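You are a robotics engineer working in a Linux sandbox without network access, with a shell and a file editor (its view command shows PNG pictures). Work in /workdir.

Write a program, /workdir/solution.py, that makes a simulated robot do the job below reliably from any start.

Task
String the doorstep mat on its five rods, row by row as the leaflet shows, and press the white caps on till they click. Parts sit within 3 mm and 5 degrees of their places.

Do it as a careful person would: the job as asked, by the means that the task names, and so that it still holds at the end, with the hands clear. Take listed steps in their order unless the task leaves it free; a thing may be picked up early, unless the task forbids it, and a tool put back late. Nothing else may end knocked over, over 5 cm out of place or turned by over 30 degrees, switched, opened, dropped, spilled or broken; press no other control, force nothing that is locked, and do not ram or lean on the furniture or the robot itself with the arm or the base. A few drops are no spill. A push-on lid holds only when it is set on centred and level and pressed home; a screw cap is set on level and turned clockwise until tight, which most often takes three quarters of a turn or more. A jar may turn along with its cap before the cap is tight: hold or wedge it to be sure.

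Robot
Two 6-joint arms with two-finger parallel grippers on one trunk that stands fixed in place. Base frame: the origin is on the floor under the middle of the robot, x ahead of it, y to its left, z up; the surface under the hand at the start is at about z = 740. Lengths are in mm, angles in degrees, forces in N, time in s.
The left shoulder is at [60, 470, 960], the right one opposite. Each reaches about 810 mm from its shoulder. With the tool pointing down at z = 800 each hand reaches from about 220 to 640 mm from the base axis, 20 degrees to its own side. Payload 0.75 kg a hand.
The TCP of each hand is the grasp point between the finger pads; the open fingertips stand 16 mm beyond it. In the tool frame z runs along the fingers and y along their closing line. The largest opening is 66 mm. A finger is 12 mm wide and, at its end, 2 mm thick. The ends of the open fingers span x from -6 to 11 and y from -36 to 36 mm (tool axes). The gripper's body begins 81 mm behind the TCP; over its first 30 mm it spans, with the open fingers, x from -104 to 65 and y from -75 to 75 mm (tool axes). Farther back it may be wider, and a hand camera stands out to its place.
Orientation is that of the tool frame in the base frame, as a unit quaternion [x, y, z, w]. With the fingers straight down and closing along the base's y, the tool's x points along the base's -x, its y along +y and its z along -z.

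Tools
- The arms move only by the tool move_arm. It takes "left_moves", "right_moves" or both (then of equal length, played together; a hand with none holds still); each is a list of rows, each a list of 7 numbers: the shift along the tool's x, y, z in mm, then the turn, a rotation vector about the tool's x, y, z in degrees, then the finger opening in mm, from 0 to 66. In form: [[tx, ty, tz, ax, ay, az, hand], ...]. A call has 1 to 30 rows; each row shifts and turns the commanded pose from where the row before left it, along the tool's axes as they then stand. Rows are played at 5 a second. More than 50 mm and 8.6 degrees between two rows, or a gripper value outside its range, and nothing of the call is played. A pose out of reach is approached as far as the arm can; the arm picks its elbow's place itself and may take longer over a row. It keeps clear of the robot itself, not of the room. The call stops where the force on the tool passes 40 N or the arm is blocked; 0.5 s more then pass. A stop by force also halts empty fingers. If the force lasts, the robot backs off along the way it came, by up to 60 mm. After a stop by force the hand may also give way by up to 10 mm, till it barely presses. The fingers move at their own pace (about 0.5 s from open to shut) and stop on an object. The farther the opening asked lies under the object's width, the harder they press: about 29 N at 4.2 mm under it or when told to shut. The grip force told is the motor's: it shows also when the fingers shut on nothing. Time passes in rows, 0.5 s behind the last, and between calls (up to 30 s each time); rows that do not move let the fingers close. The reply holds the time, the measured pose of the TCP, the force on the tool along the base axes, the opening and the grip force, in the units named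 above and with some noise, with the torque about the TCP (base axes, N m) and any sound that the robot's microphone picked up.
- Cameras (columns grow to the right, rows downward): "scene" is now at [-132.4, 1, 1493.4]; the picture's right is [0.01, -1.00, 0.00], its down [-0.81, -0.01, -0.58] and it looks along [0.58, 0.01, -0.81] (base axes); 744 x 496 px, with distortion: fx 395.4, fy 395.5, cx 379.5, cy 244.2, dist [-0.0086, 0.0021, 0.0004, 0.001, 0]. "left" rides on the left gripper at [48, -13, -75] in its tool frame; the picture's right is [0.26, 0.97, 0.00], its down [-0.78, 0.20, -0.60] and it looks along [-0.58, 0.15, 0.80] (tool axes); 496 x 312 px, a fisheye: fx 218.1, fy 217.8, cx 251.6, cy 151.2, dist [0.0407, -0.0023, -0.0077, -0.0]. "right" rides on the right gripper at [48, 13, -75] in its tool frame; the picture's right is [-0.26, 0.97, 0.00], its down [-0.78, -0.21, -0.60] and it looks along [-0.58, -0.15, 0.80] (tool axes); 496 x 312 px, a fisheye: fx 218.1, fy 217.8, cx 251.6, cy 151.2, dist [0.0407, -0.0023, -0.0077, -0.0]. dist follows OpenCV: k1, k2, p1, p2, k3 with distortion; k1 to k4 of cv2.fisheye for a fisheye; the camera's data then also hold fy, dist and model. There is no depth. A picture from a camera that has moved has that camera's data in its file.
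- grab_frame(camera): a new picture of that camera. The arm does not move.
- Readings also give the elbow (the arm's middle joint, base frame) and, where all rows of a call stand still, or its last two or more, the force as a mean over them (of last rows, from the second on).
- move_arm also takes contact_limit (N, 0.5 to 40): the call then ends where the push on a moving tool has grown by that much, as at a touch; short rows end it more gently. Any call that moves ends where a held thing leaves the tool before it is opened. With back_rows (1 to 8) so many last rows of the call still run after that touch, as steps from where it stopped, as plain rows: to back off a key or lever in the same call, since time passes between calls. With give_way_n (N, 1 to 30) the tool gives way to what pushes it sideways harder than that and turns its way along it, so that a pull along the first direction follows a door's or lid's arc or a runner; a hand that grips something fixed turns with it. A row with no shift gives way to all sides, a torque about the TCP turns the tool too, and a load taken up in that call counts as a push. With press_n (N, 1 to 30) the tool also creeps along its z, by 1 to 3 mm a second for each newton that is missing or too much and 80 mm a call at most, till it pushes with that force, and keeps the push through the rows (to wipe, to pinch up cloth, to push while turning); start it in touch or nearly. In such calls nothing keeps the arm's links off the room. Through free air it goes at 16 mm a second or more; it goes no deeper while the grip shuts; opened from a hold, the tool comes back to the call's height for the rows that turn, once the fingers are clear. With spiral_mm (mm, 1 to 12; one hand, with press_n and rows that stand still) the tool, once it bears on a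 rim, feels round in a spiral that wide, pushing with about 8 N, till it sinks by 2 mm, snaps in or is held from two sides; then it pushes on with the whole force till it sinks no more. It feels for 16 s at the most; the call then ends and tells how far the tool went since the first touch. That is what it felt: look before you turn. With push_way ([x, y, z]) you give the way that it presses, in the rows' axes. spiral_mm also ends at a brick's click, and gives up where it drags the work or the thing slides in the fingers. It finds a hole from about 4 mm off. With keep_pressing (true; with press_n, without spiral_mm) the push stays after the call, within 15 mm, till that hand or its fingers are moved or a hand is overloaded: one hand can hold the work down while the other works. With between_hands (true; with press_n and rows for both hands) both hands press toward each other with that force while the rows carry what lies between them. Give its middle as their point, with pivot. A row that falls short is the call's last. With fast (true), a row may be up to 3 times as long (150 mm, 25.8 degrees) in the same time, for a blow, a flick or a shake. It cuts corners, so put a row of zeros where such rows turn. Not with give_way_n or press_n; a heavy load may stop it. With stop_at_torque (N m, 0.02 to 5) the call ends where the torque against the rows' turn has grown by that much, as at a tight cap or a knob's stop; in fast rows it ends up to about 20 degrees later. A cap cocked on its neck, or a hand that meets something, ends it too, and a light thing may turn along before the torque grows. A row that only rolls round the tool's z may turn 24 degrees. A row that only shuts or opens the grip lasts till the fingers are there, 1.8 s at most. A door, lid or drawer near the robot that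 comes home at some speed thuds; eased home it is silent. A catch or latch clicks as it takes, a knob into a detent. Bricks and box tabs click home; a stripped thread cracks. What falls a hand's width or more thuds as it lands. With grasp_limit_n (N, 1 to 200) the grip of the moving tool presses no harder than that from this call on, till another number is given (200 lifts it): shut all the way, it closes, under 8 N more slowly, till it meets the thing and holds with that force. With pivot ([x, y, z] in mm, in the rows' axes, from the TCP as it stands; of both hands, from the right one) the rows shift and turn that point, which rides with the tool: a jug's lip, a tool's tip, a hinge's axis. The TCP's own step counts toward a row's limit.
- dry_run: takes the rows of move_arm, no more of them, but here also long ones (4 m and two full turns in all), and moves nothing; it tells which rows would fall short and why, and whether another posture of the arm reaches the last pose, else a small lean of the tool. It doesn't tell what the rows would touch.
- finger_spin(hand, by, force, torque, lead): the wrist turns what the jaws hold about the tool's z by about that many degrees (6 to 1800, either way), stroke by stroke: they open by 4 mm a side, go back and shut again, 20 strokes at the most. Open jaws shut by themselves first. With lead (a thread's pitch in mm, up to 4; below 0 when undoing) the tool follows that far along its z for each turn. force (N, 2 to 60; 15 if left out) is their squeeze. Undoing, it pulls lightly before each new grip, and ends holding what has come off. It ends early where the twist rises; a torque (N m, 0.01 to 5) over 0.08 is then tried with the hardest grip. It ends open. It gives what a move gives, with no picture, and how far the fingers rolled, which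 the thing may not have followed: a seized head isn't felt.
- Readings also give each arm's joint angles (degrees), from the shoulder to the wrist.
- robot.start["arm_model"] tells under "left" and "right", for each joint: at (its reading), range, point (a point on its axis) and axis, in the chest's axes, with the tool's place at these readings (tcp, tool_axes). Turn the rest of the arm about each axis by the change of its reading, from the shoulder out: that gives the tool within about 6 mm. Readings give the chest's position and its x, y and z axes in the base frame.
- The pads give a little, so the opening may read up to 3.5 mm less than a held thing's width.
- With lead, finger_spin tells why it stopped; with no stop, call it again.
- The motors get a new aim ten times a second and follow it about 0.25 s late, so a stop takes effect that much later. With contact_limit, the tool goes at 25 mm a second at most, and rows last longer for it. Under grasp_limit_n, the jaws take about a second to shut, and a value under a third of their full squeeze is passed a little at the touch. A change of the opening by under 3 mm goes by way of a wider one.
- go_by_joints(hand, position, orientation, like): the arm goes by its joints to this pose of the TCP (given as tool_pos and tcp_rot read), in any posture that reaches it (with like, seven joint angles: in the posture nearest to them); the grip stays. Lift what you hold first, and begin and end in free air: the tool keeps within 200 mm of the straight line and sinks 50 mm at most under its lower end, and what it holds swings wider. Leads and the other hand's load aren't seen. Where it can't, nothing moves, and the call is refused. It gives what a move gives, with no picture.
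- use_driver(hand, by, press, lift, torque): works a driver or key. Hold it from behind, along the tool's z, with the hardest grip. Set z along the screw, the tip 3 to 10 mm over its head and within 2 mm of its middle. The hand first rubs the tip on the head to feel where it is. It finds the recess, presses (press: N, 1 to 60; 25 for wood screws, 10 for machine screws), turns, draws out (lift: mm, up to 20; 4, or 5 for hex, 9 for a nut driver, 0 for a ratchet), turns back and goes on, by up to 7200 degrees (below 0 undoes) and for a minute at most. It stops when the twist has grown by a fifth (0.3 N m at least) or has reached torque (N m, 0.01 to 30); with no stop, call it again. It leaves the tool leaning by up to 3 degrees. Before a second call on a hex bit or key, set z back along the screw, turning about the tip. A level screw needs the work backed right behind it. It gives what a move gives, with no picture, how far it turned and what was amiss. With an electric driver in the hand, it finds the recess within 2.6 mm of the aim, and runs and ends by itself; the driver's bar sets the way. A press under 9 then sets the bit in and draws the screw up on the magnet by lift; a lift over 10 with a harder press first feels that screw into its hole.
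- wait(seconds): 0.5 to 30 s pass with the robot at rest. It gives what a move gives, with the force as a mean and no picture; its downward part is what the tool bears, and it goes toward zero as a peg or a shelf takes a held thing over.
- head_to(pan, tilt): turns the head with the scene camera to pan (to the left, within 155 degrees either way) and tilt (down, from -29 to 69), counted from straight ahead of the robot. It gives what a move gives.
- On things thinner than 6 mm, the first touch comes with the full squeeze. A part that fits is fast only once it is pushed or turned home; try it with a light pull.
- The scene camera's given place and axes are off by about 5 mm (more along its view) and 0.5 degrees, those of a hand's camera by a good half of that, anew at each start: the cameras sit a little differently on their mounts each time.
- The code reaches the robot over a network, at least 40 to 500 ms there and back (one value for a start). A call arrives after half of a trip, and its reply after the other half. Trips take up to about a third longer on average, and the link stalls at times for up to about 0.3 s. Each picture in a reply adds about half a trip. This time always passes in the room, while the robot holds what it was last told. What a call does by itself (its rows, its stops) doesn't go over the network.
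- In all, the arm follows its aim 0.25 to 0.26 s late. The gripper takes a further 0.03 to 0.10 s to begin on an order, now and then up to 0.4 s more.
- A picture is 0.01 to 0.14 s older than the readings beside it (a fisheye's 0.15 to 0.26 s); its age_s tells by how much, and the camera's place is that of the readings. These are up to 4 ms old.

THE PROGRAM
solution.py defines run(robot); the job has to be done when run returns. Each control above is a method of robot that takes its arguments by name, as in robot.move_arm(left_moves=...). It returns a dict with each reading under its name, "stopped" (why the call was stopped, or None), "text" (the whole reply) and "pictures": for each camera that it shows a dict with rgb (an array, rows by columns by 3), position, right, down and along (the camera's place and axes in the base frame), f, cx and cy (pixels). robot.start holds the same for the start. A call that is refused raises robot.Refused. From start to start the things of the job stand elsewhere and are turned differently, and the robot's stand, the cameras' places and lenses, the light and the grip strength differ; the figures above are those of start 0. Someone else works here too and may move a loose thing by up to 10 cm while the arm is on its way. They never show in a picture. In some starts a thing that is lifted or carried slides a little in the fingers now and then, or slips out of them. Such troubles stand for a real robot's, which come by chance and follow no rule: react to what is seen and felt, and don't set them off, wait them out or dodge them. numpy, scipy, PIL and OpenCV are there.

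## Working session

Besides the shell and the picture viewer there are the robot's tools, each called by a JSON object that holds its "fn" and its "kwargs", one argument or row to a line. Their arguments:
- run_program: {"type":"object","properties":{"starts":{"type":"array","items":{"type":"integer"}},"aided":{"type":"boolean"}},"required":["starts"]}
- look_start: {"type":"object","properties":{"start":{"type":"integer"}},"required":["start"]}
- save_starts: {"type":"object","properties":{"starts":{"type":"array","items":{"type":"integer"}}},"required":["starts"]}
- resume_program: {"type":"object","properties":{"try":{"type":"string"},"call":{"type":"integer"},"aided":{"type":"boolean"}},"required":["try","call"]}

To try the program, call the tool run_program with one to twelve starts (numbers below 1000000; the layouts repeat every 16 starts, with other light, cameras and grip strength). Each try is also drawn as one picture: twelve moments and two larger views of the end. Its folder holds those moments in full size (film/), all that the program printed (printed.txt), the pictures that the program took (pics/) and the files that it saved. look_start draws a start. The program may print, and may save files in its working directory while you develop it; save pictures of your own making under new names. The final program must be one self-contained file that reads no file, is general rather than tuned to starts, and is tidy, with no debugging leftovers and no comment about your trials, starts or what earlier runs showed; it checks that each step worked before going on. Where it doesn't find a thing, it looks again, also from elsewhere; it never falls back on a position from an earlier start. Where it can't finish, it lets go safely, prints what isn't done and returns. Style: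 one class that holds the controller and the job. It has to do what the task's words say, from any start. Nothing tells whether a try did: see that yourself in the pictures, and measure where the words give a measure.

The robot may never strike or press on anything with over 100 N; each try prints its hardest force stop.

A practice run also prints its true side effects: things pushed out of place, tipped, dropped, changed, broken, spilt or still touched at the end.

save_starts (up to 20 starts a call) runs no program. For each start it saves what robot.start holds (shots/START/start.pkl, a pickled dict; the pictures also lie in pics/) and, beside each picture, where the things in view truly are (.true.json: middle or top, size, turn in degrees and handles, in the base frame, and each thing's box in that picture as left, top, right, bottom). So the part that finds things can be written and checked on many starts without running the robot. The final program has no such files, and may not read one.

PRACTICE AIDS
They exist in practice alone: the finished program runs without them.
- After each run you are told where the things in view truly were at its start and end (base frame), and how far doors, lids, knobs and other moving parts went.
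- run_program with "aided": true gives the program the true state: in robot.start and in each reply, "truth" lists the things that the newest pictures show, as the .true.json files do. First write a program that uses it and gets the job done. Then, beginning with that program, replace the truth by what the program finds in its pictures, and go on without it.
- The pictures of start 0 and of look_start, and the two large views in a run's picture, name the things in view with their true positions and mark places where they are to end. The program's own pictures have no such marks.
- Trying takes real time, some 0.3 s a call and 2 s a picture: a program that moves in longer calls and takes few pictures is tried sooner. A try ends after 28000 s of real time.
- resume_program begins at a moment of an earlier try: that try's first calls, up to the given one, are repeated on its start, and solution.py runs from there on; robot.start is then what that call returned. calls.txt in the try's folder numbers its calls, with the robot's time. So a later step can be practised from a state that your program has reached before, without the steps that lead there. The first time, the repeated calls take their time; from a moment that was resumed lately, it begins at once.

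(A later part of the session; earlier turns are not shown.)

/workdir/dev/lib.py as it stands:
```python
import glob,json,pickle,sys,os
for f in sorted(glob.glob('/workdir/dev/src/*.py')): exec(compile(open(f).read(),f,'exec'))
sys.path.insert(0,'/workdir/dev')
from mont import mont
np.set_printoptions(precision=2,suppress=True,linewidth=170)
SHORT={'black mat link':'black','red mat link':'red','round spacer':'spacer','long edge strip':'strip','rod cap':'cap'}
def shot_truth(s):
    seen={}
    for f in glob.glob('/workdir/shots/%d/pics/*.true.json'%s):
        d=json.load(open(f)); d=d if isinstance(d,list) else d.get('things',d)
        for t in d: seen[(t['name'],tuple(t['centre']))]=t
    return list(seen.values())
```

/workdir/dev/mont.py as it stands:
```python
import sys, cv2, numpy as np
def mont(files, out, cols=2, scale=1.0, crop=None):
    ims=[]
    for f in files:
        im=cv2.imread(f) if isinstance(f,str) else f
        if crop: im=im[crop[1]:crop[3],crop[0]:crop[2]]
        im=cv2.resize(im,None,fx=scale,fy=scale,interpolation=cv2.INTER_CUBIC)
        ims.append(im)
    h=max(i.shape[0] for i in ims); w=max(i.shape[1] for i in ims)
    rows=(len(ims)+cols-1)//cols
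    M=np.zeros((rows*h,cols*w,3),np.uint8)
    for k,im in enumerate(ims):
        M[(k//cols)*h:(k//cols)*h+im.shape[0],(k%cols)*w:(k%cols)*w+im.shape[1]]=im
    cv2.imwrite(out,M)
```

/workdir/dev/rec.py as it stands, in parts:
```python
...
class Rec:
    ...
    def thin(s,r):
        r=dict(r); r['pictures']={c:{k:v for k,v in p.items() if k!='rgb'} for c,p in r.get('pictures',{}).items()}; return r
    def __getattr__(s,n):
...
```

{"fn": "run_program", "kwargs": {
  "starts": [33,35,36,37,38,39,41,42,43,45,46,47],
  "aided": true
}}

```text
start 33: the program ran to its end; ended at 158 s after 91 calls; force stops 0; side effects: none; picture: runs/009_start33/film.png
truly, at the start (base frame, mm): black mat link middle [317.0, 414.0, 764.0], turned -60.0 degrees; black mat link middle [486.0, 463.0, 762.0], turned 48.0 degrees; round spacer middle [575.0, 446.0, 764.0], turned 36.0 degrees; red mat link middle [348.0, -236.0, 764.0], turned 86.0 degrees; red mat link middle [511.0, -496.0, 762.0], turned -95.0 degrees; round spacer middle [680.0, 303.0, 764.0], turned 32.0 degrees; black mat link middle [488.0, 205.0, 764.0], turned -89.0 degrees; black mat link middle [531.0, 298.0, 764.0], turned 95.0 degrees; round spacer middle [681.0, 237.0, 764.0], turned -25.0 degrees; red mat link middle [614.0, -179.0, 764.0], turned 88.0 degrees; red mat link middle [476.0, -197.0, 764.0], turned 144.0 degrees; round spacer middle [351.0, 178.0, 764.0], turned 131.0 degrees; long edge strip middle [434.0, 110.0, 760.0], turned 93.0 degrees; rod cap middle [334.0, -386.0, 758.0], turned 61.0 degrees; rod cap middle [473.0, -311.0, 758.0], turned -74.0 degrees; rod cap middle [527.0, -343.0, 758.0], turned 89.0 degrees
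truly, at the end (base frame, mm): black mat link middle [317.0, 414.0, 764.0], turned -60.0 degrees; black mat link middle [486.0, 463.0, 762.0], turned 48.0 degrees; round spacer middle [575.0, 446.0, 764.0], turned 36.0 degrees; red mat link middle [348.0, -236.0, 764.0], turned 86.0 degrees; red mat link middle [511.0, -496.0, 762.0], turned -95.0 degrees; round spacer middle [680.0, 303.0, 764.0], turned 32.0 degrees; black mat link middle [488.0, 205.0, 764.0], turned -89.0 degrees; black mat link middle [531.0, 298.0, 764.0], turned 95.0 degrees; round spacer middle [681.0, 237.0, 764.0], turned -25.0 degrees; red mat link middle [614.0, -179.0, 764.0], turned 88.0 degrees; red mat link middle [476.0, -197.0, 764.0], turned 144.0 degrees; round spacer middle [351.0, 178.0, 764.0], turned 131.0 degrees; long edge strip middle [434.0, 110.0, 760.0], turned 93.0 degrees; rod cap middle [334.0, -386.0, 758.0], turned 61.0 degrees; rod cap middle [473.0, -311.0, 758.0], turned -74.0 degrees; rod cap middle [527.0, -343.0, 758.0], turned 89.0 degrees

start 35: the program ran to its end; ended at 154 s after 93 calls; force stops 0; side effects: none; picture: runs/009_start35/film.png
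truly, at the start (base frame, mm): black mat link middle [349.0, 488.0, 755.0], turned -171.0 degrees; black mat link middle [633.0, 292.0, 764.0], turned -95.0 degrees; round spacer middle [421.0, 169.0, 764.0], turned 37.0 degrees; red mat link middle [451.0, -499.0, 761.0], turned 34.0 degrees; red mat link middle [436.0, -302.0, 764.0], turned -90.0 degrees; round spacer middle [377.0, 156.0, 764.0], turned 166.0 degrees; black mat link middle [394.0, 257.0, 764.0], turned 178.0 degrees; black mat link middle [551.0, 441.0, 764.0], turned -162.0 degrees; round spacer middle [442.0, 322.0, 764.0], turned 175.0 degrees; red mat link middle [669.0, -446.0, 764.0], turned -76.0 degrees; red mat link middle [303.0, -366.0, 764.0], turned 91.0 degrees; round spacer middle [498.0, 145.0, 764.0], turned 157.0 degrees; long edge strip middle [413.0, -69.0, 760.0], turned 67.0 degrees; rod cap middle [401.0, -256.0, 758.0], turned -176.0 degrees; rod cap middle [440.0, -404.0, 758.0], turned 177.0 degrees; rod cap middle [476.0, -407.0, 758.0], turned -90.0 degrees
truly, at the end (base frame, mm): black mat link middle [349.0, 488.0, 755.0], turned -171.0 degrees; black mat link middle [633.0, 292.0, 764.0], turned -95.0 degrees; round spacer middle [421.0, 169.0, 764.0], turned 37.0 degrees; red mat link middle [451.0, -499.0, 761.0], turned 34.0 degrees; red mat link middle [436.0, -302.0, 764.0], turned -90.0 degrees; round spacer middle [377.0, 156.0, 764.0], turned 166.0 degrees; black mat link middle [394.0, 257.0, 764.0], turned 178.0 degrees; black mat link middle [551.0, 441.0, 764.0], turned -162.0 degrees; round spacer middle [442.0, 322.0, 764.0], turned 175.0 degrees; red mat link middle [669.0, -446.0, 764.0], turned -76.0 degrees; red mat link middle [303.0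, -366.0, 764.0], turned 91.0 degrees; round spacer middle [498.0, 145.0, 764.0], turned 157.0 degrees; long edge strip middle [413.0, -69.0, 760.0], turned 67.0 degrees; rod cap middle [401.0, -256.0, 758.0], turned -176.0 degrees; rod cap middle [440.0, -404.0, 758.0], turned 177.0 degrees; rod cap middle [476.0, -407.0, 758.0], turned -90.0 degrees

start 36: the program ran to its end; ended at 136 s after 91 calls; force stops 0; side effects: none; picture: runs/009_start36/film.png
truly, at the start (base frame, mm): black mat link middle [352.0, 414.0, 764.0], turned -88.0 degrees; black mat link middle [444.0, 511.0, 762.0], turned 38.0 degrees; round spacer middle [525.0, 225.0, 764.0], turned -21.0 degrees; red mat link middle [435.0, -231.0, 764.0], turned -99.0 degrees; red mat link middle [527.0, -157.0, 764.0], turned 93.0 degrees; round spacer middle [548.0, 532.0, 755.0], turned -109.0 degrees; black mat link middle [736.0, 323.0, 764.0], turned -70.0 degrees; black mat link middle [612.0, 348.0, 764.0], turned -100.0 degrees; round spacer middle [363.0, 303.0, 764.0], turned -175.0 degrees; red mat link middle [666.0, -262.0, 764.0], turned 13.0 degrees; red mat link middle [363.0, -313.0, 764.0], turned 82.0 degrees; round spacer middle [484.0, 315.0, 764.0], turned 132.0 degrees; long edge strip middle [403.0, 75.0, 760.0], turned -109.0 degrees; rod cap middle [512.0, -512.0, 749.0], turned -173.0 degrees; rod cap middle [507.0, -384.0, 758.0], turned -145.0 degrees; rod cap middle [548.0, -344.0, 758.0], turned -63.0 degrees
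truly, at the end (base frame, mm): black mat link middle [352.0, 414.0, 764.0], turned -88.0 degrees; black mat link middle [444.0, 511.0, 762.0], turned 38.0 degrees; round spacer middle [525.0, 225.0, 764.0], turned -21.0 degrees; red mat link middle [435.0, -231.0, 764.0], turned -99.0 degrees; red mat link middle [527.0, -157.0, 764.0], turned 93.0 degrees; round spacer middle [548.0, 532.0, 755.0], turned -109.0 degrees; black mat link middle [736.0, 323.0, 764.0], turned -70.0 degrees; black mat link middle [612.0, 348.0, 764.0], turned -100.0 degrees; round spacer middle [363.0, 303.0, 764.0], turned -175.0 degrees; red mat link middle [666.0, -262.0, 764.0], turned 13.0 degrees; red mat link middle [363.0, -313.0, 764.0], turned 82.0 degrees; round spacer middle [484.0, 315.0, 764.0], turned 132.0 degrees; long edge strip middle [403.0, 75.0, 760.0], turned -109.0 degrees; rod cap middle [512.0, -512.0, 749.0], turned -173.0 degrees; rod cap middle [507.0, -384.0, 758.0], turned -145.0 degrees; rod cap middle [548.0, -344.0, 758.0], turned -63.0 degrees

start 37: the program ran to its end; ended at 131 s after 90 calls; force stops 0; side effects: none; picture: runs/009_start37/film.png
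truly, at the start (base frame, mm): black mat link middle [416.0, 268.0, 764.0], turned 38.0 degrees; black mat link middle [608.0, 82.0, 764.0], turned 90.0 degrees; round spacer middle [467.0, 112.0, 764.0], turned -27.0 degrees; red mat link middle [455.0, -162.0, 764.0], turned -83.0 degrees; red mat link middle [481.0, -427.0, 764.0], turned 140.0 degrees; round spacer middle [567.0, 284.0, 764.0], turned -131.0 degrees; black mat link middle [547.0, 195.0, 764.0], turned 12.0 degrees; black mat link middle [657.0, 277.0, 764.0], turned -30.0 degrees; round spacer middle [365.0, 439.0, 764.0], turned 121.0 degrees; red mat link middle [330.0, -41.0, 764.0], turned -85.0 degrees; red mat link middle [689.0, -315.0, 764.0], turned 123.0 degrees; round spacer middle [648.0, 359.0, 764.0], turned -123.0 degrees; long edge strip middle [396.0, -17.0, 760.0], turned -90.0 degrees; rod cap middle [361.0, -316.0, 758.0], turned -70.0 degrees; rod cap middle [407.0, -447.0, 758.0], turned -75.0 degrees; rod cap middle [412.0, -541.0, 749.0], turned -32.0 degrees
truly, at the end (base frame, mm): black mat link middle [416.0, 268.0, 764.0], turned 38.0 degrees; black mat link middle [608.0, 82.0, 764.0], turned 90.0 degrees; round spacer middle [467.0, 112.0, 764.0], turned -27.0 degrees; red mat link middle [455.0, -162.0, 764.0], turned -83.0 degrees; red mat link middle [481.0, -427.0, 764.0], turned 140.0 degrees; round spacer middle [567.0, 284.0, 764.0], turned -131.0 degrees; black mat link middle [547.0, 195.0, 764.0], turned 12.0 degrees; black mat link middle [657.0, 277.0, 764.0], turned -30.0 degrees; round spacer middle [365.0, 439.0, 764.0], turned 121.0 degrees; red mat link middle [330.0, -41.0, 764.0], turned -85.0 degrees; red mat link middle [689.0, -315.0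, 764.0], turned 123.0 degrees; round spacer middle [648.0, 359.0, 764.0], turned -123.0 degrees; long edge strip middle [396.0, -17.0, 760.0], turned -90.0 degrees; rod cap middle [361.0, -316.0, 758.0], turned -70.0 degrees; rod cap middle [407.0, -447.0, 758.0], turned -75.0 degrees; rod cap middle [412.0, -541.0, 749.0], turned -32.0 degrees

start 38: the program ran to its end; ended at 150 s after 90 calls; force stops 0; side effects: none; picture: runs/009_start38/film.png
truly, at the start (base frame, mm): black mat link middle [322.0, 435.0, 764.0], turned -122.0 degrees; black mat link middle [432.0, 623.0, 764.0], turned -7.0 degrees; round spacer middle [577.0, 580.0, 764.0], turned -129.0 degrees; red mat link middle [377.0, -275.0, 764.0], turned -16.0 degrees; red mat link middle [304.0, -103.0, 764.0], turned 84.0 degrees; round spacer middle [472.0, 258.0, 764.0], turned 63.0 degrees; black mat link middle [334.0, 195.0, 764.0], turned 115.0 degrees; black mat link middle [605.0, 479.0, 764.0], turned -78.0 degrees; round spacer middle [469.0, 378.0, 764.0], turned -111.0 degrees; red mat link middle [442.0, -102.0, 764.0], turned 18.0 degrees; red mat link middle [567.0, -191.0, 764.0], turned 98.0 degrees; round spacer middle [440.0, 443.0, 764.0], turned 18.0 degrees; long edge strip middle [396.0, 183.0, 760.0], turned -90.0 degrees; rod cap middle [285.0, -241.0, 750.0], turned -88.0 degrees; rod cap middle [372.0, -156.0, 758.0], turned 5.0 degrees; rod cap middle [416.0, -199.0, 758.0], turned 143.0 degrees
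truly, at the end (base frame, mm): black mat link middle [322.0, 435.0, 764.0], turned -122.0 degrees; black mat link middle [432.0, 623.0, 764.0], turned -7.0 degrees; round spacer middle [577.0, 580.0, 764.0], turned -129.0 degrees; red mat link middle [377.0, -275.0, 764.0], turned -16.0 degrees; red mat link middle [304.0, -103.0, 764.0], turned 84.0 degrees; round spacer middle [472.0, 258.0, 764.0], turned 63.0 degrees; black mat link middle [334.0, 195.0, 764.0], turned 115.0 degrees; black mat link middle [605.0, 479.0, 764.0], turned -78.0 degrees; round spacer middle [469.0, 378.0, 764.0], turned -111.0 degrees; red mat link middle [442.0, -102.0, 764.0], turned 18.0 degrees; red mat link middle [567.0, -191.0, 764.0], turned 98.0 degrees; round spacer middle [440.0, 443.0, 764.0], turned 18.0 degrees; long edge strip middle [396.0, 183.0, 760.0], turned -90.0 degrees; rod cap middle [285.0, -241.0, 750.0], turned -88.0 degrees; rod cap middle [372.0, -156.0, 758.0], turned 5.0 degrees; rod cap middle [416.0, -199.0, 758.0], turned 143.0 degrees

start 39: the program ran to its end; ended at 137 s after 91 calls; force stops 0; side effects: none; picture: runs/009_start39/film.png
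truly, at the start (base frame, mm): black mat link middle [476.0, 338.0, 764.0], turned 37.0 degrees; black mat link middle [617.0, 119.0, 764.0], turned -80.0 degrees; round spacer middle [333.0, 371.0, 764.0], turned 21.0 degrees; red mat link middle [622.0, -412.0, 752.0], turned -9.0 degrees; red mat link middle [494.0, -399.0, 762.0], turned -110.0 degrees; round spacer middle [391.0, 356.0, 764.0], turned 102.0 degrees; black mat link middle [636.0, 343.0, 764.0], turned -159.0 degrees; black mat link middle [387.0, 572.0, 761.0], turned 149.0 degrees; round spacer middle [400.0, 465.0, 764.0], turned -116.0 degrees; red mat link middle [506.0, -202.0, 764.0], turned -90.0 degrees; red mat link middle [318.0, -222.0, 764.0], turned 78.0 degrees; round spacer middle [487.0, 489.0, 764.0], turned 165.0 degrees; long edge strip middle [396.0, 83.0, 760.0], turned -90.0 degrees; rod cap middle [380.0, -281.0, 758.0], turned 9.0 degrees; rod cap middle [416.0, -235.0, 758.0], turned 170.0 degrees; rod cap middle [490.0, -293.0, 758.0], turned -179.0 degrees
truly, at the end (base frame, mm): black mat link middle [476.0, 338.0, 764.0], turned 37.0 degrees; black mat link middle [617.0, 119.0, 764.0], turned -80.0 degrees; round spacer middle [333.0, 371.0, 764.0], turned 21.0 degrees; red mat link middle [622.0, -412.0, 752.0], turned -9.0 degrees; red mat link middle [494.0, -399.0, 762.0], turned -110.0 degrees; round spacer middle [391.0, 356.0, 764.0], turned 102.0 degrees; black mat link middle [636.0, 343.0, 764.0], turned -159.0 degrees; black mat link middle [387.0, 572.0, 761.0], turned 149.0 degrees; round spacer middle [400.0, 465.0, 764.0], turned -116.0 degrees; red mat link middle [506.0, -202.0, 764.0], turned -90.0 degrees; red mat link middle [318.0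, -222.0, 764.0], turned 78.0 degrees; round spacer middle [487.0, 489.0, 764.0], turned 165.0 degrees; long edge strip middle [396.0, 83.0, 760.0], turned -90.0 degrees; rod cap middle [380.0, -281.0, 758.0], turned 9.0 degrees; rod cap middle [416.0, -235.0, 758.0], turned 170.0 degrees; rod cap middle [490.0, -293.0, 758.0], turned -179.0 degrees

start 41: the program ran to its end; ended at 133 s after 90 calls; force stops 0; side effects: none; picture: runs/009_start41/film.png
truly, at the start (base frame, mm): black mat link middle [441.0, 73.0, 764.0], turned -90.0 degrees; black mat link middle [485.0, 140.0, 764.0], turned 86.0 degrees; round spacer middle [570.0, 479.0, 764.0], turned -40.0 degrees; red mat link middle [571.0, -409.0, 764.0], turned -97.0 degrees; red mat link middle [547.0, -286.0, 764.0], turned -19.0 degrees; round spacer middle [310.0, 475.0, 764.0], turned -75.0 degrees; black mat link middle [630.0, 390.0, 764.0], turned 104.0 degrees; black mat link middle [401.0, 241.0, 764.0], turned -159.0 degrees; round spacer middle [642.0, 482.0, 764.0], turned -63.0 degrees; red mat link middle [645.0, -318.0, 764.0], turned 75.0 degrees; red mat link middle [462.0, -440.0, 762.0], turned 156.0 degrees; round spacer middle [635.0, 276.0, 764.0], turned -149.0 degrees; long edge strip middle [372.0, -1.0, 760.0], turned 87.0 degrees; rod cap middle [358.0, -287.0, 758.0], turned 136.0 degrees; rod cap middle [395.0, -341.0, 758.0], turned -30.0 degrees; rod cap middle [476.0, -357.0, 758.0], turned -90.0 degrees
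truly, at the end (base frame, mm): black mat link middle [441.0, 73.0, 764.0], turned -90.0 degrees; black mat link middle [485.0, 140.0, 764.0], turned 86.0 degrees; round spacer middle [570.0, 479.0, 764.0], turned -40.0 degrees; red mat link middle [571.0, -409.0, 764.0], turned -97.0 degrees; red mat link middle [547.0, -286.0, 764.0], turned -19.0 degrees; round spacer middle [310.0, 475.0, 764.0], turned -75.0 degrees; black mat link middle [630.0, 390.0, 764.0], turned 104.0 degrees; black mat link middle [401.0, 241.0, 764.0], turned -159.0 degrees; round spacer middle [642.0, 482.0, 764.0], turned -63.0 degrees; red mat link middle [645.0, -318.0, 764.0], turned 75.0 degrees; red mat link middle [462.0, -440.0, 762.0], turned 156.0 degrees; round spacer middle [635.0, 276.0, 764.0], turned -149.0 degrees; long edge strip middle [372.0, -1.0, 760.0], turned 87.0 degrees; rod cap middle [358.0, -287.0, 758.0], turned 136.0 degrees; rod cap middle [395.0, -341.0, 758.0], turned -30.0 degrees; rod cap middle [476.0, -357.0, 758.0], turned -90.0 degrees

start 42: the program ran to its end; ended at 146 s after 93 calls; force stops 0; side effects: none; picture: runs/009_start42/film.png
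truly, at the start (base frame, mm): black mat link middle [464.0, -21.0, 764.0], turned -53.0 degrees; black mat link middle [674.0, 371.0, 764.0], turned -29.0 degrees; round spacer middle [452.0, 278.0, 764.0], turned 115.0 degrees; red mat link middle [344.0, -360.0, 764.0], turned -107.0 degrees; red mat link middle [524.0, -481.0, 764.0], turned 151.0 degrees; round spacer middle [444.0, 91.0, 764.0], turned -33.0 degrees; black mat link middle [488.0, 114.0, 764.0], turned -90.0 degrees; black mat link middle [518.0, 481.0, 752.0], turned -5.0 degrees; round spacer middle [469.0, 338.0, 764.0], turned 167.0 degrees; red mat link middle [452.0, -181.0, 764.0], turned -116.0 degrees; red mat link middle [649.0, -486.0, 764.0], turned 52.0 degrees; round spacer middle [348.0, 352.0, 764.0], turned -95.0 degrees; long edge strip middle [331.0, 32.0, 760.0], turned 82.0 degrees; rod cap middle [285.0, -341.0, 753.0], turned -12.0 degrees; rod cap middle [425.0, -347.0, 758.0], turned -48.0 degrees; rod cap middle [450.0, -283.0, 758.0], turned 73.0 degrees
truly, at the end (base frame, mm): black mat link middle [464.0, -21.0, 764.0], turned -53.0 degrees; black mat link middle [674.0, 371.0, 764.0], turned -29.0 degrees; round spacer middle [452.0, 278.0, 764.0], turned 115.0 degrees; red mat link middle [344.0, -360.0, 764.0], turned -107.0 degrees; red mat link middle [524.0, -481.0, 764.0], turned 151.0 degrees; round spacer middle [444.0, 91.0, 764.0], turned -33.0 degrees; black mat link middle [488.0, 114.0, 764.0], turned -90.0 degrees; black mat link middle [518.0, 481.0, 752.0], turned -5.0 degrees; round spacer middle [469.0, 338.0, 764.0], turned 167.0 degrees; red mat link middle [452.0, -181.0, 764.0], turned -116.0 degrees; red mat link middle [649.0,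 -486.0, 764.0], turned 52.0 degrees; round spacer middle [348.0, 352.0, 764.0], turned -96.0 degrees; long edge strip middle [331.0, 32.0, 760.0], turned 82.0 degrees; rod cap middle [285.0, -341.0, 753.0], turned -12.0 degrees; rod cap middle [425.0, -347.0, 758.0], turned -48.0 degrees; rod cap middle [450.0, -283.0, 758.0], turned 73.0 degrees

start 43: the program ran to its end; ended at 140 s after 93 calls; force stops 0; side effects: none; picture: runs/009_start43/film.png
truly, at the start (base frame, mm): black mat link middle [395.0, 429.0, 764.0], turned 161.0 degrees; black mat link middle [322.0, -16.0, 764.0], turned 62.0 degrees; round spacer middle [323.0, 280.0, 764.0], turned -42.0 degrees; red mat link middle [345.0, -241.0, 764.0], turned -119.0 degrees; red mat link middle [453.0, -235.0, 764.0], turned 74.0 degrees; round spacer middle [392.0, 272.0, 764.0], turned 78.0 degrees; black mat link middle [628.0, 445.0, 764.0], turned -157.0 degrees; black mat link middle [494.0, 312.0, 764.0], turned -15.0 degrees; round spacer middle [356.0, 190.0, 764.0], turned -18.0 degrees; red mat link middle [506.0, -302.0, 764.0], turned -90.0 degrees; red mat link middle [671.0, -310.0, 764.0], turned 3.0 degrees; round spacer middle [646.0, 335.0, 764.0], turned -106.0 degrees; long edge strip middle [443.0, 62.0, 760.0], turned -91.0 degrees; rod cap middle [285.0, -483.0, 750.0], turned 120.0 degrees; rod cap middle [363.0, -370.0, 758.0], turned -50.0 degrees; rod cap middle [453.0, -471.0, 758.0], turned 141.0 degrees
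truly, at the end (base frame, mm): black mat link middle [395.0, 429.0, 764.0], turned 161.0 degrees; black mat link middle [322.0, -16.0, 764.0], turned 62.0 degrees; round spacer middle [323.0, 280.0, 764.0], turned -42.0 degrees; red mat link middle [345.0, -241.0, 764.0], turned -119.0 degrees; red mat link middle [453.0, -235.0, 764.0], turned 74.0 degrees; round spacer middle [392.0, 272.0, 764.0], turned 78.0 degrees; black mat link middle [628.0, 445.0, 764.0], turned -157.0 degrees; black mat link middle [494.0, 312.0, 764.0], turned -15.0 degrees; round spacer middle [356.0, 190.0, 764.0], turned -18.0 degrees; red mat link middle [506.0, -302.0, 764.0], turned -90.0 degrees; red mat link middle [671.0, -310.0, 764.0], turned 3.0 degrees; round spacer middle [646.0, 335.0, 764.0], turned -106.0 degrees; long edge strip middle [443.0, 62.0, 760.0], turned -91.0 degrees; rod cap middle [285.0, -483.0, 750.0], turned 120.0 degrees; rod cap middle [363.0, -370.0, 758.0], turned -50.0 degrees; rod cap middle [453.0, -471.0, 758.0], turned 141.0 degrees

start 45: the program ran to its end; ended at 152 s after 91 calls; force stops 0; side effects: none; picture: runs/009_start45/film.png
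truly, at the start (base frame, mm): black mat link middle [449.0, 232.0, 764.0], turned 13.0 degrees; black mat link middle [443.0, 327.0, 764.0], turned 76.0 degrees; round spacer middle [344.0, 441.0, 764.0], turned -116.0 degrees; red mat link middle [616.0, -491.0, 763.0], turned 115.0 degrees; red mat link middle [483.0, -308.0, 764.0], turned 3.0 degrees; round spacer middle [506.0, 443.0, 764.0], turned 106.0 degrees; black mat link middle [626.0, 458.0, 763.0], turned -94.0 degrees; black mat link middle [687.0, 280.0, 764.0], turned 95.0 degrees; round spacer middle [304.0, 149.0, 764.0], turned 120.0 degrees; red mat link middle [338.0, -25.0, 764.0], turned -79.0 degrees; red mat link middle [608.0, -330.0, 764.0], turned 2.0 degrees; round spacer middle [462.0, 524.0, 755.0], turned 98.0 degrees; long edge strip middle [440.0, -38.0, 760.0], turned -94.0 degrees; rod cap middle [398.0, -367.0, 758.0], turned -27.0 degrees; rod cap middle [449.0, -454.0, 758.0], turned -72.0 degrees; rod cap middle [476.0, -407.0, 758.0], turned -90.0 degrees
truly, at the end (base frame, mm): black mat link middle [449.0, 232.0, 764.0], turned 13.0 degrees; black mat link middle [443.0, 327.0, 764.0], turned 76.0 degrees; round spacer middle [344.0, 441.0, 764.0], turned -116.0 degrees; red mat link middle [616.0, -491.0, 763.0], turned 115.0 degrees; red mat link middle [483.0, -308.0, 764.0], turned 3.0 degrees; round spacer middle [506.0, 443.0, 764.0], turned 106.0 degrees; black mat link middle [626.0, 458.0, 763.0], turned -94.0 degrees; black mat link middle [687.0, 280.0, 764.0], turned 95.0 degrees; round spacer middle [304.0, 149.0, 764.0], turned 120.0 degrees; red mat link middle [338.0, -25.0, 764.0], turned -79.0 degrees; red mat link middle [608.0, -330.0, 764.0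], turned 2.0 degrees; round spacer middle [462.0, 524.0, 755.0], turned 98.0 degrees; long edge strip middle [440.0, -38.0, 760.0], turned -94.0 degrees; rod cap middle [398.0, -367.0, 758.0], turned -27.0 degrees; rod cap middle [449.0, -454.0, 758.0], turned -72.0 degrees; rod cap middle [476.0, -407.0, 758.0], turned -90.0 degrees

start 46: the program ran to its end; ended at 150 s after 91 calls; force stops 0; side effects: none; picture: runs/009_start46/film.png
truly, at the start (base frame, mm): black mat link middle [316.0, 282.0, 764.0], turned 105.0 degrees; black mat link middle [633.0, 230.0, 764.0], turned -166.0 degrees; round spacer middle [548.0, 419.0, 764.0], turned 56.0 degrees; red mat link middle [343.0, -289.0, 764.0], turned -90.0 degrees; red mat link middle [425.0, -331.0, 764.0], turned 88.0 degrees; round spacer middle [272.0, 110.0, 764.0], turned -76.0 degrees; black mat link middle [372.0, 434.0, 764.0], turned 120.0 degrees; black mat link middle [480.0, 289.0, 764.0], turned 11.0 degrees; round spacer middle [477.0, 445.0, 764.0], turned -161.0 degrees; red mat link middle [637.0, -361.0, 764.0], turned 149.0 degrees; red mat link middle [467.0, -275.0, 764.0], turned 87.0 degrees; round spacer middle [599.0, 352.0, 764.0], turned 145.0 degrees; long edge strip middle [329.0, -23.0, 760.0], turned 85.0 degrees; rod cap middle [302.0, -312.0, 758.0], turned 107.0 degrees; rod cap middle [387.0, -466.0, 758.0], turned -155.0 degrees; rod cap middle [457.0, -413.0, 758.0], turned -153.0 degrees
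truly, at the end (base frame, mm): black mat link middle [316.0, 282.0, 764.0], turned 105.0 degrees; black mat link middle [633.0, 230.0, 764.0], turned -166.0 degrees; round spacer middle [548.0, 419.0, 764.0], turned 56.0 degrees; red mat link middle [343.0, -289.0, 764.0], turned -90.0 degrees; red mat link middle [425.0, -331.0, 764.0], turned 88.0 degrees; round spacer middle [272.0, 110.0, 764.0], turned -76.0 degrees; black mat link middle [372.0, 434.0, 764.0], turned 120.0 degrees; black mat link middle [480.0, 289.0, 764.0], turned 11.0 degrees; round spacer middle [477.0, 445.0, 764.0], turned -161.0 degrees; red mat link middle [637.0, -361.0, 764.0], turned 149.0 degrees; red mat link middle [467.0, -275.0, 764.0], turned 87.0 degrees; round spacer middle [599.0, 352.0, 764.0], turned 145.0 degrees; long edge strip middle [329.0, -23.0, 760.0], turned 85.0 degrees; rod cap middle [302.0, -312.0, 758.0], turned 107.0 degrees; rod cap middle [387.0, -466.0, 758.0], turned -155.0 degrees; rod cap middle [457.0, -413.0, 758.0], turned -153.0 degrees

start 47: the program ran to its end; ended at 155 s after 92 calls; force stops 0; side effects: none; picture: runs/009_start47/film.png
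truly, at the start (base frame, mm): black mat link middle [366.0, 268.0, 764.0], turned -90.0 degrees; black mat link middle [369.0, 408.0, 764.0], turned -64.0 degrees; round spacer middle [316.0, 104.0, 764.0], turned 120.0 degrees; red mat link middle [345.0, -327.0, 764.0], turned -90.0 degrees; red mat link middle [498.0, -337.0, 764.0], turned -42.0 degrees; round spacer middle [414.0, 494.0, 755.0], turned -74.0 degrees; black mat link middle [520.0, 372.0, 764.0], turned -111.0 degrees; black mat link middle [617.0, 340.0, 764.0], turned -93.0 degrees; round spacer middle [464.0, 417.0, 764.0], turned -100.0 degrees; red mat link middle [354.0, -151.0, 764.0], turned -89.0 degrees; red mat link middle [472.0, -134.0, 764.0], turned -96.0 degrees; round spacer middle [687.0, 260.0, 764.0], turned 133.0 degrees; long edge strip middle [396.0, -17.0, 760.0], turned -90.0 degrees; rod cap middle [285.0, -404.0, 753.0], turned 64.0 degrees; rod cap middle [349.0, -463.0, 758.0], turned 148.0 degrees; rod cap middle [395.0, -355.0, 758.0], turned -127.0 degrees
truly, at the end (base frame, mm): black mat link middle [366.0, 268.0, 764.0], turned -90.0 degrees; black mat link middle [369.0, 408.0, 764.0], turned -64.0 degrees; round spacer middle [316.0, 104.0, 764.0], turned 120.0 degrees; red mat link middle [345.0, -327.0, 764.0], turned -90.0 degrees; red mat link middle [498.0, -337.0, 764.0], turned -42.0 degrees; round spacer middle [414.0, 494.0, 755.0], turned -74.0 degrees; black mat link middle [520.0, 372.0, 764.0], turned -111.0 degrees; black mat link middle [617.0, 340.0, 764.0], turned -93.0 degrees; round spacer middle [464.0, 417.0, 764.0], turned -100.0 degrees; red mat link middle [354.0, -151.0, 764.0], turned -89.0 degrees; red mat link middle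 [472.0, -134.0, 764.0], turned -96.0 degrees; round spacer middle [687.0, 260.0, 764.0], turned 133.0 degrees; long edge strip middle [396.0, -17.0, 760.0], turned -90.0 degrees; rod cap middle [285.0, -404.0, 753.0], turned 64.0 degrees; rod cap middle [349.0, -463.0, 758.0], turned 148.0 degrees; rod cap middle [395.0, -355.0, 758.0], turned -127.0 degrees
```

```bash
cd /workdir; cat >> dev/lib.py <<'E'
def load(run):
    """log of a run with the pictures put back"""
    d=glob.glob('/workdir/runs/%s'%run)[0]; L=pickle.load(open(d+'/log.pkl','rb'))
    files={c:sorted(glob.glob(d+'/pics/*_%s.png'%c),key=lambda f:int(os.path.basename(f).split('_')[0])) for c in ('scene','left','right')}
    for l in L:
        for c,p in l[2].get('pictures',{}).items():
            if files[c]:
                p['file']=files[c].pop(0)
                if 'rgb' not in p: p['rgb']=cv2.imread(p['file'])[...,::-1].copy()
    return L
def truth_of(L):
    seen={}
    for l in L:
        for t in l[2].get('truth',[]): seen[(t['name'],tuple(np.round(np.array(t['centre'])/4)))]=t
    return list(seen.values())
D9=['009_start%d'%s for s in (33,35,36,37,38,39,41,42,43,45,46,47)]
E
cat > dev/t.py <<'E'
from lib import *
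ims=[]
for r in D9:
    L=load(r); p=L[4][2]['pictures']['scene']; f=p['f']
    im=cv2.getRectSubPix(p['rgb'][...,::-1].copy(),(int(1.6*f),int(0.5*f)),(p['cx'],p['cy']+0*f)); im=cv2.resize(im,(800,250),interpolation=cv2.INTER_CUBIC)
    cv2.putText(im,r[9:],(5,20),0,0.7,(0,255,255)); ims.append(im)
    print(r,round(f),p['rgb'].shape,[(t['name'][:9],t['centre'],t['size'],t['yaw']) for t in truth_of(L) if t['name'] not in SHORT],len(truth_of(L)))
mont(ims,'../view/m0.png',2)
E
cd dev; python t.py; cat ../runs/009*/log.txt | sort | uniq -c | cut -c1-200
```

```text
009_start33 330 (496, 744, 3) [] 16
009_start35 321 (496, 744, 3) [] 16
009_start36 364 (496, 744, 3) [] 16
009_start37 384 (496, 744, 3) [] 16
009_start38 326 (496, 744, 3) [] 16
009_start39 292 (496, 744, 3) [] 16
009_start41 391 (496, 744, 3) [] 16
009_start42 371 (496, 744, 3) [] 16
009_start43 329 (496, 744, 3) [] 16
009_start45 315 (496, 744, 3) [] 16
009_start46 290 (496, 744, 3) [] 16
009_start47 363 (496, 744, 3) [] 16
     12 
```

View /workdir/view/m0.png

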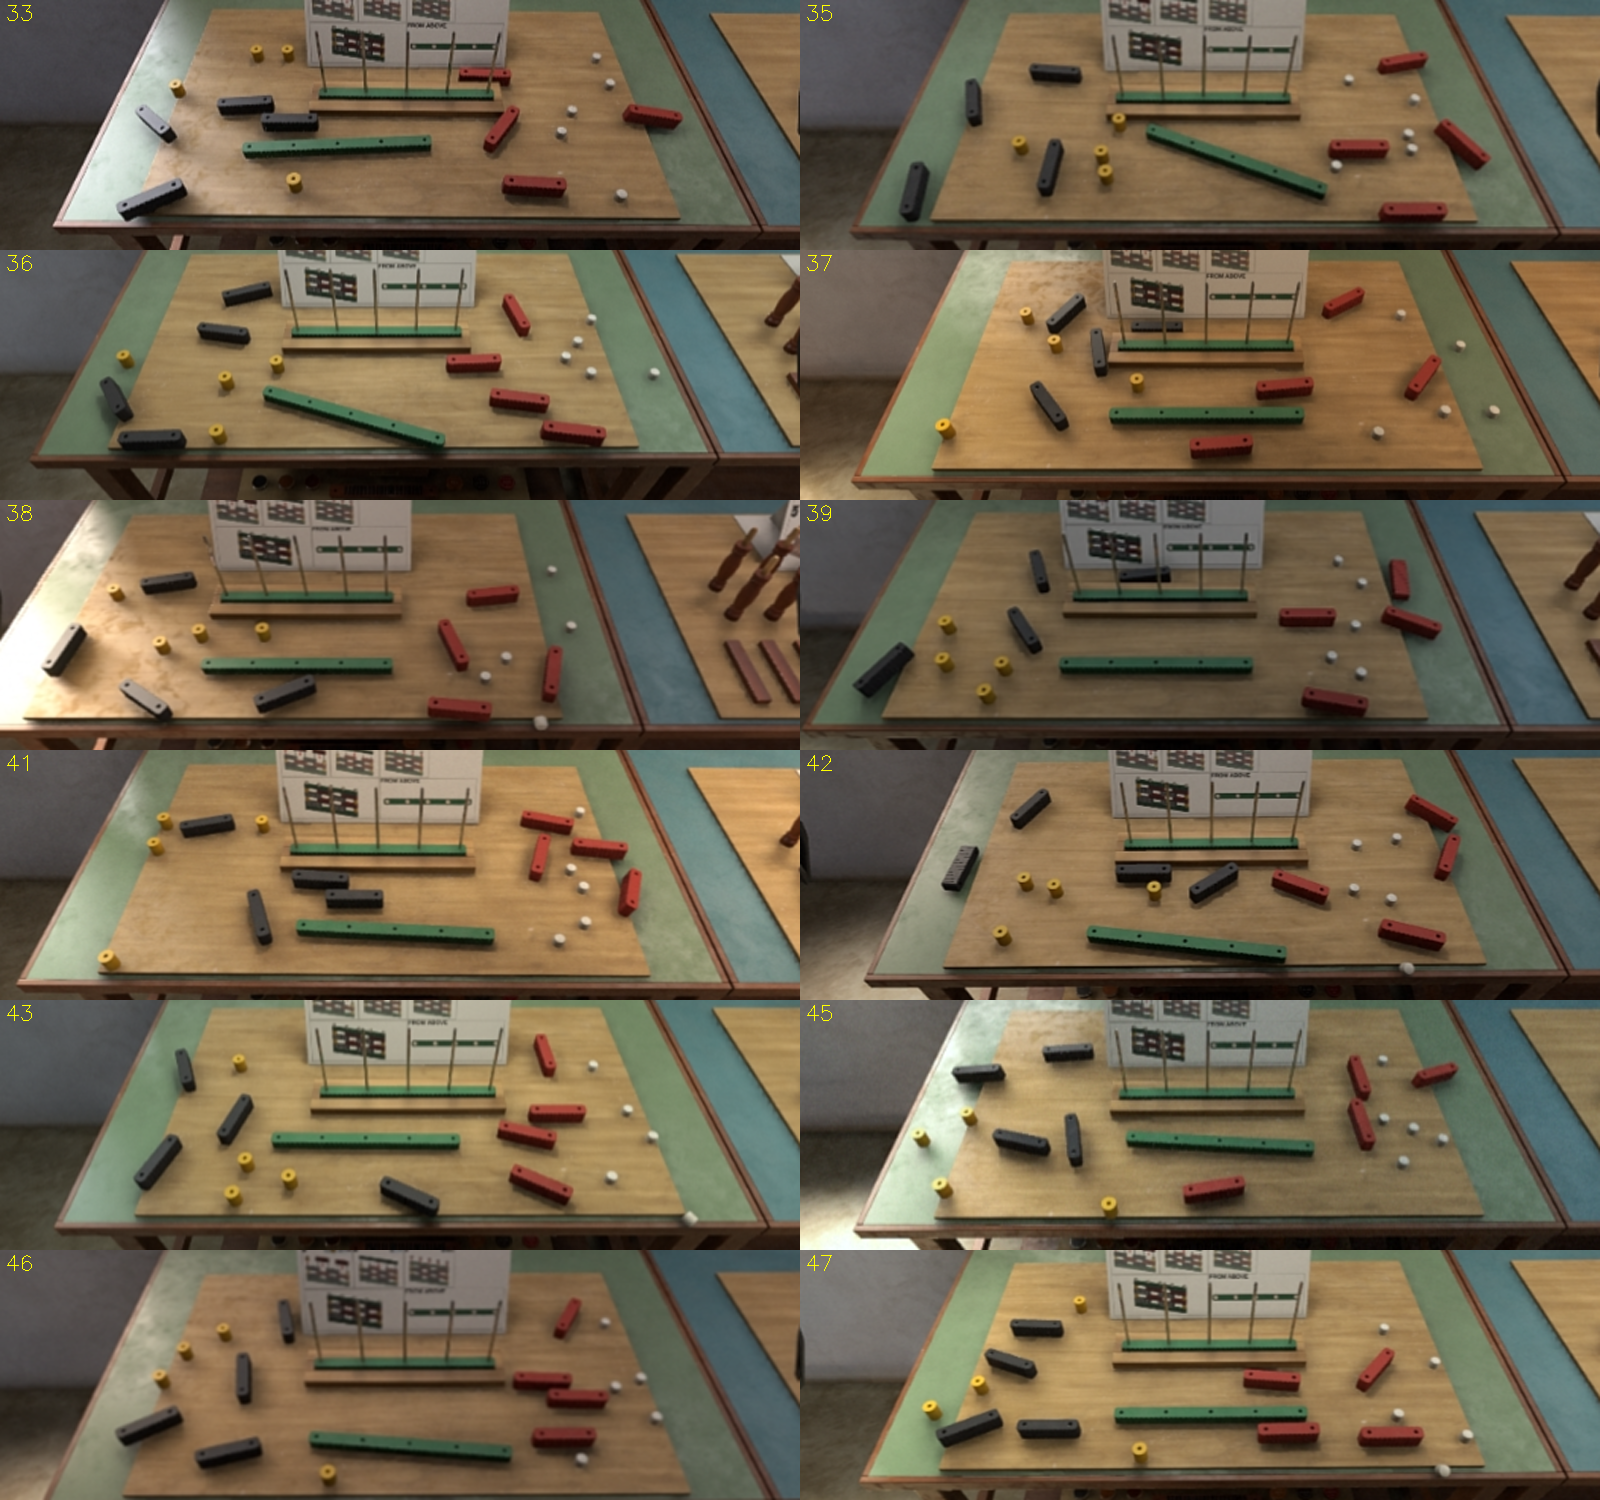

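```bash
cd /workdir; cat > dev/t.py <<'E'
from lib import *
ims=[]
def pics(s,c): return [l[2]['pictures'][c] for l in load('009_start%d'%s)[1:] if c in l[2]['pictures']]
for s,c,i in ((37,'left',18),(39,'left',18),(38,'right',18),(42,'right',18),(43,'right',18),(47,'right',18),(42,'left',18),(39,'right',18),(38,'left',3),(39,'left',15),(39,'left',16),(45,'right',14)):
    P=pics(s,c)
    if i>=len(P): continue
    im=P[i]['rgb'][::-1,::-1,::-1].copy(); cv2.putText(im,'%d %s %d'%(s,c,i),(5,20),0,0.6,(0,255,255)); ims.append(im)
mont(ims,'../view/m0.png',3,1.1)
E
cd dev; python t.py
```

```text
(no output)
```

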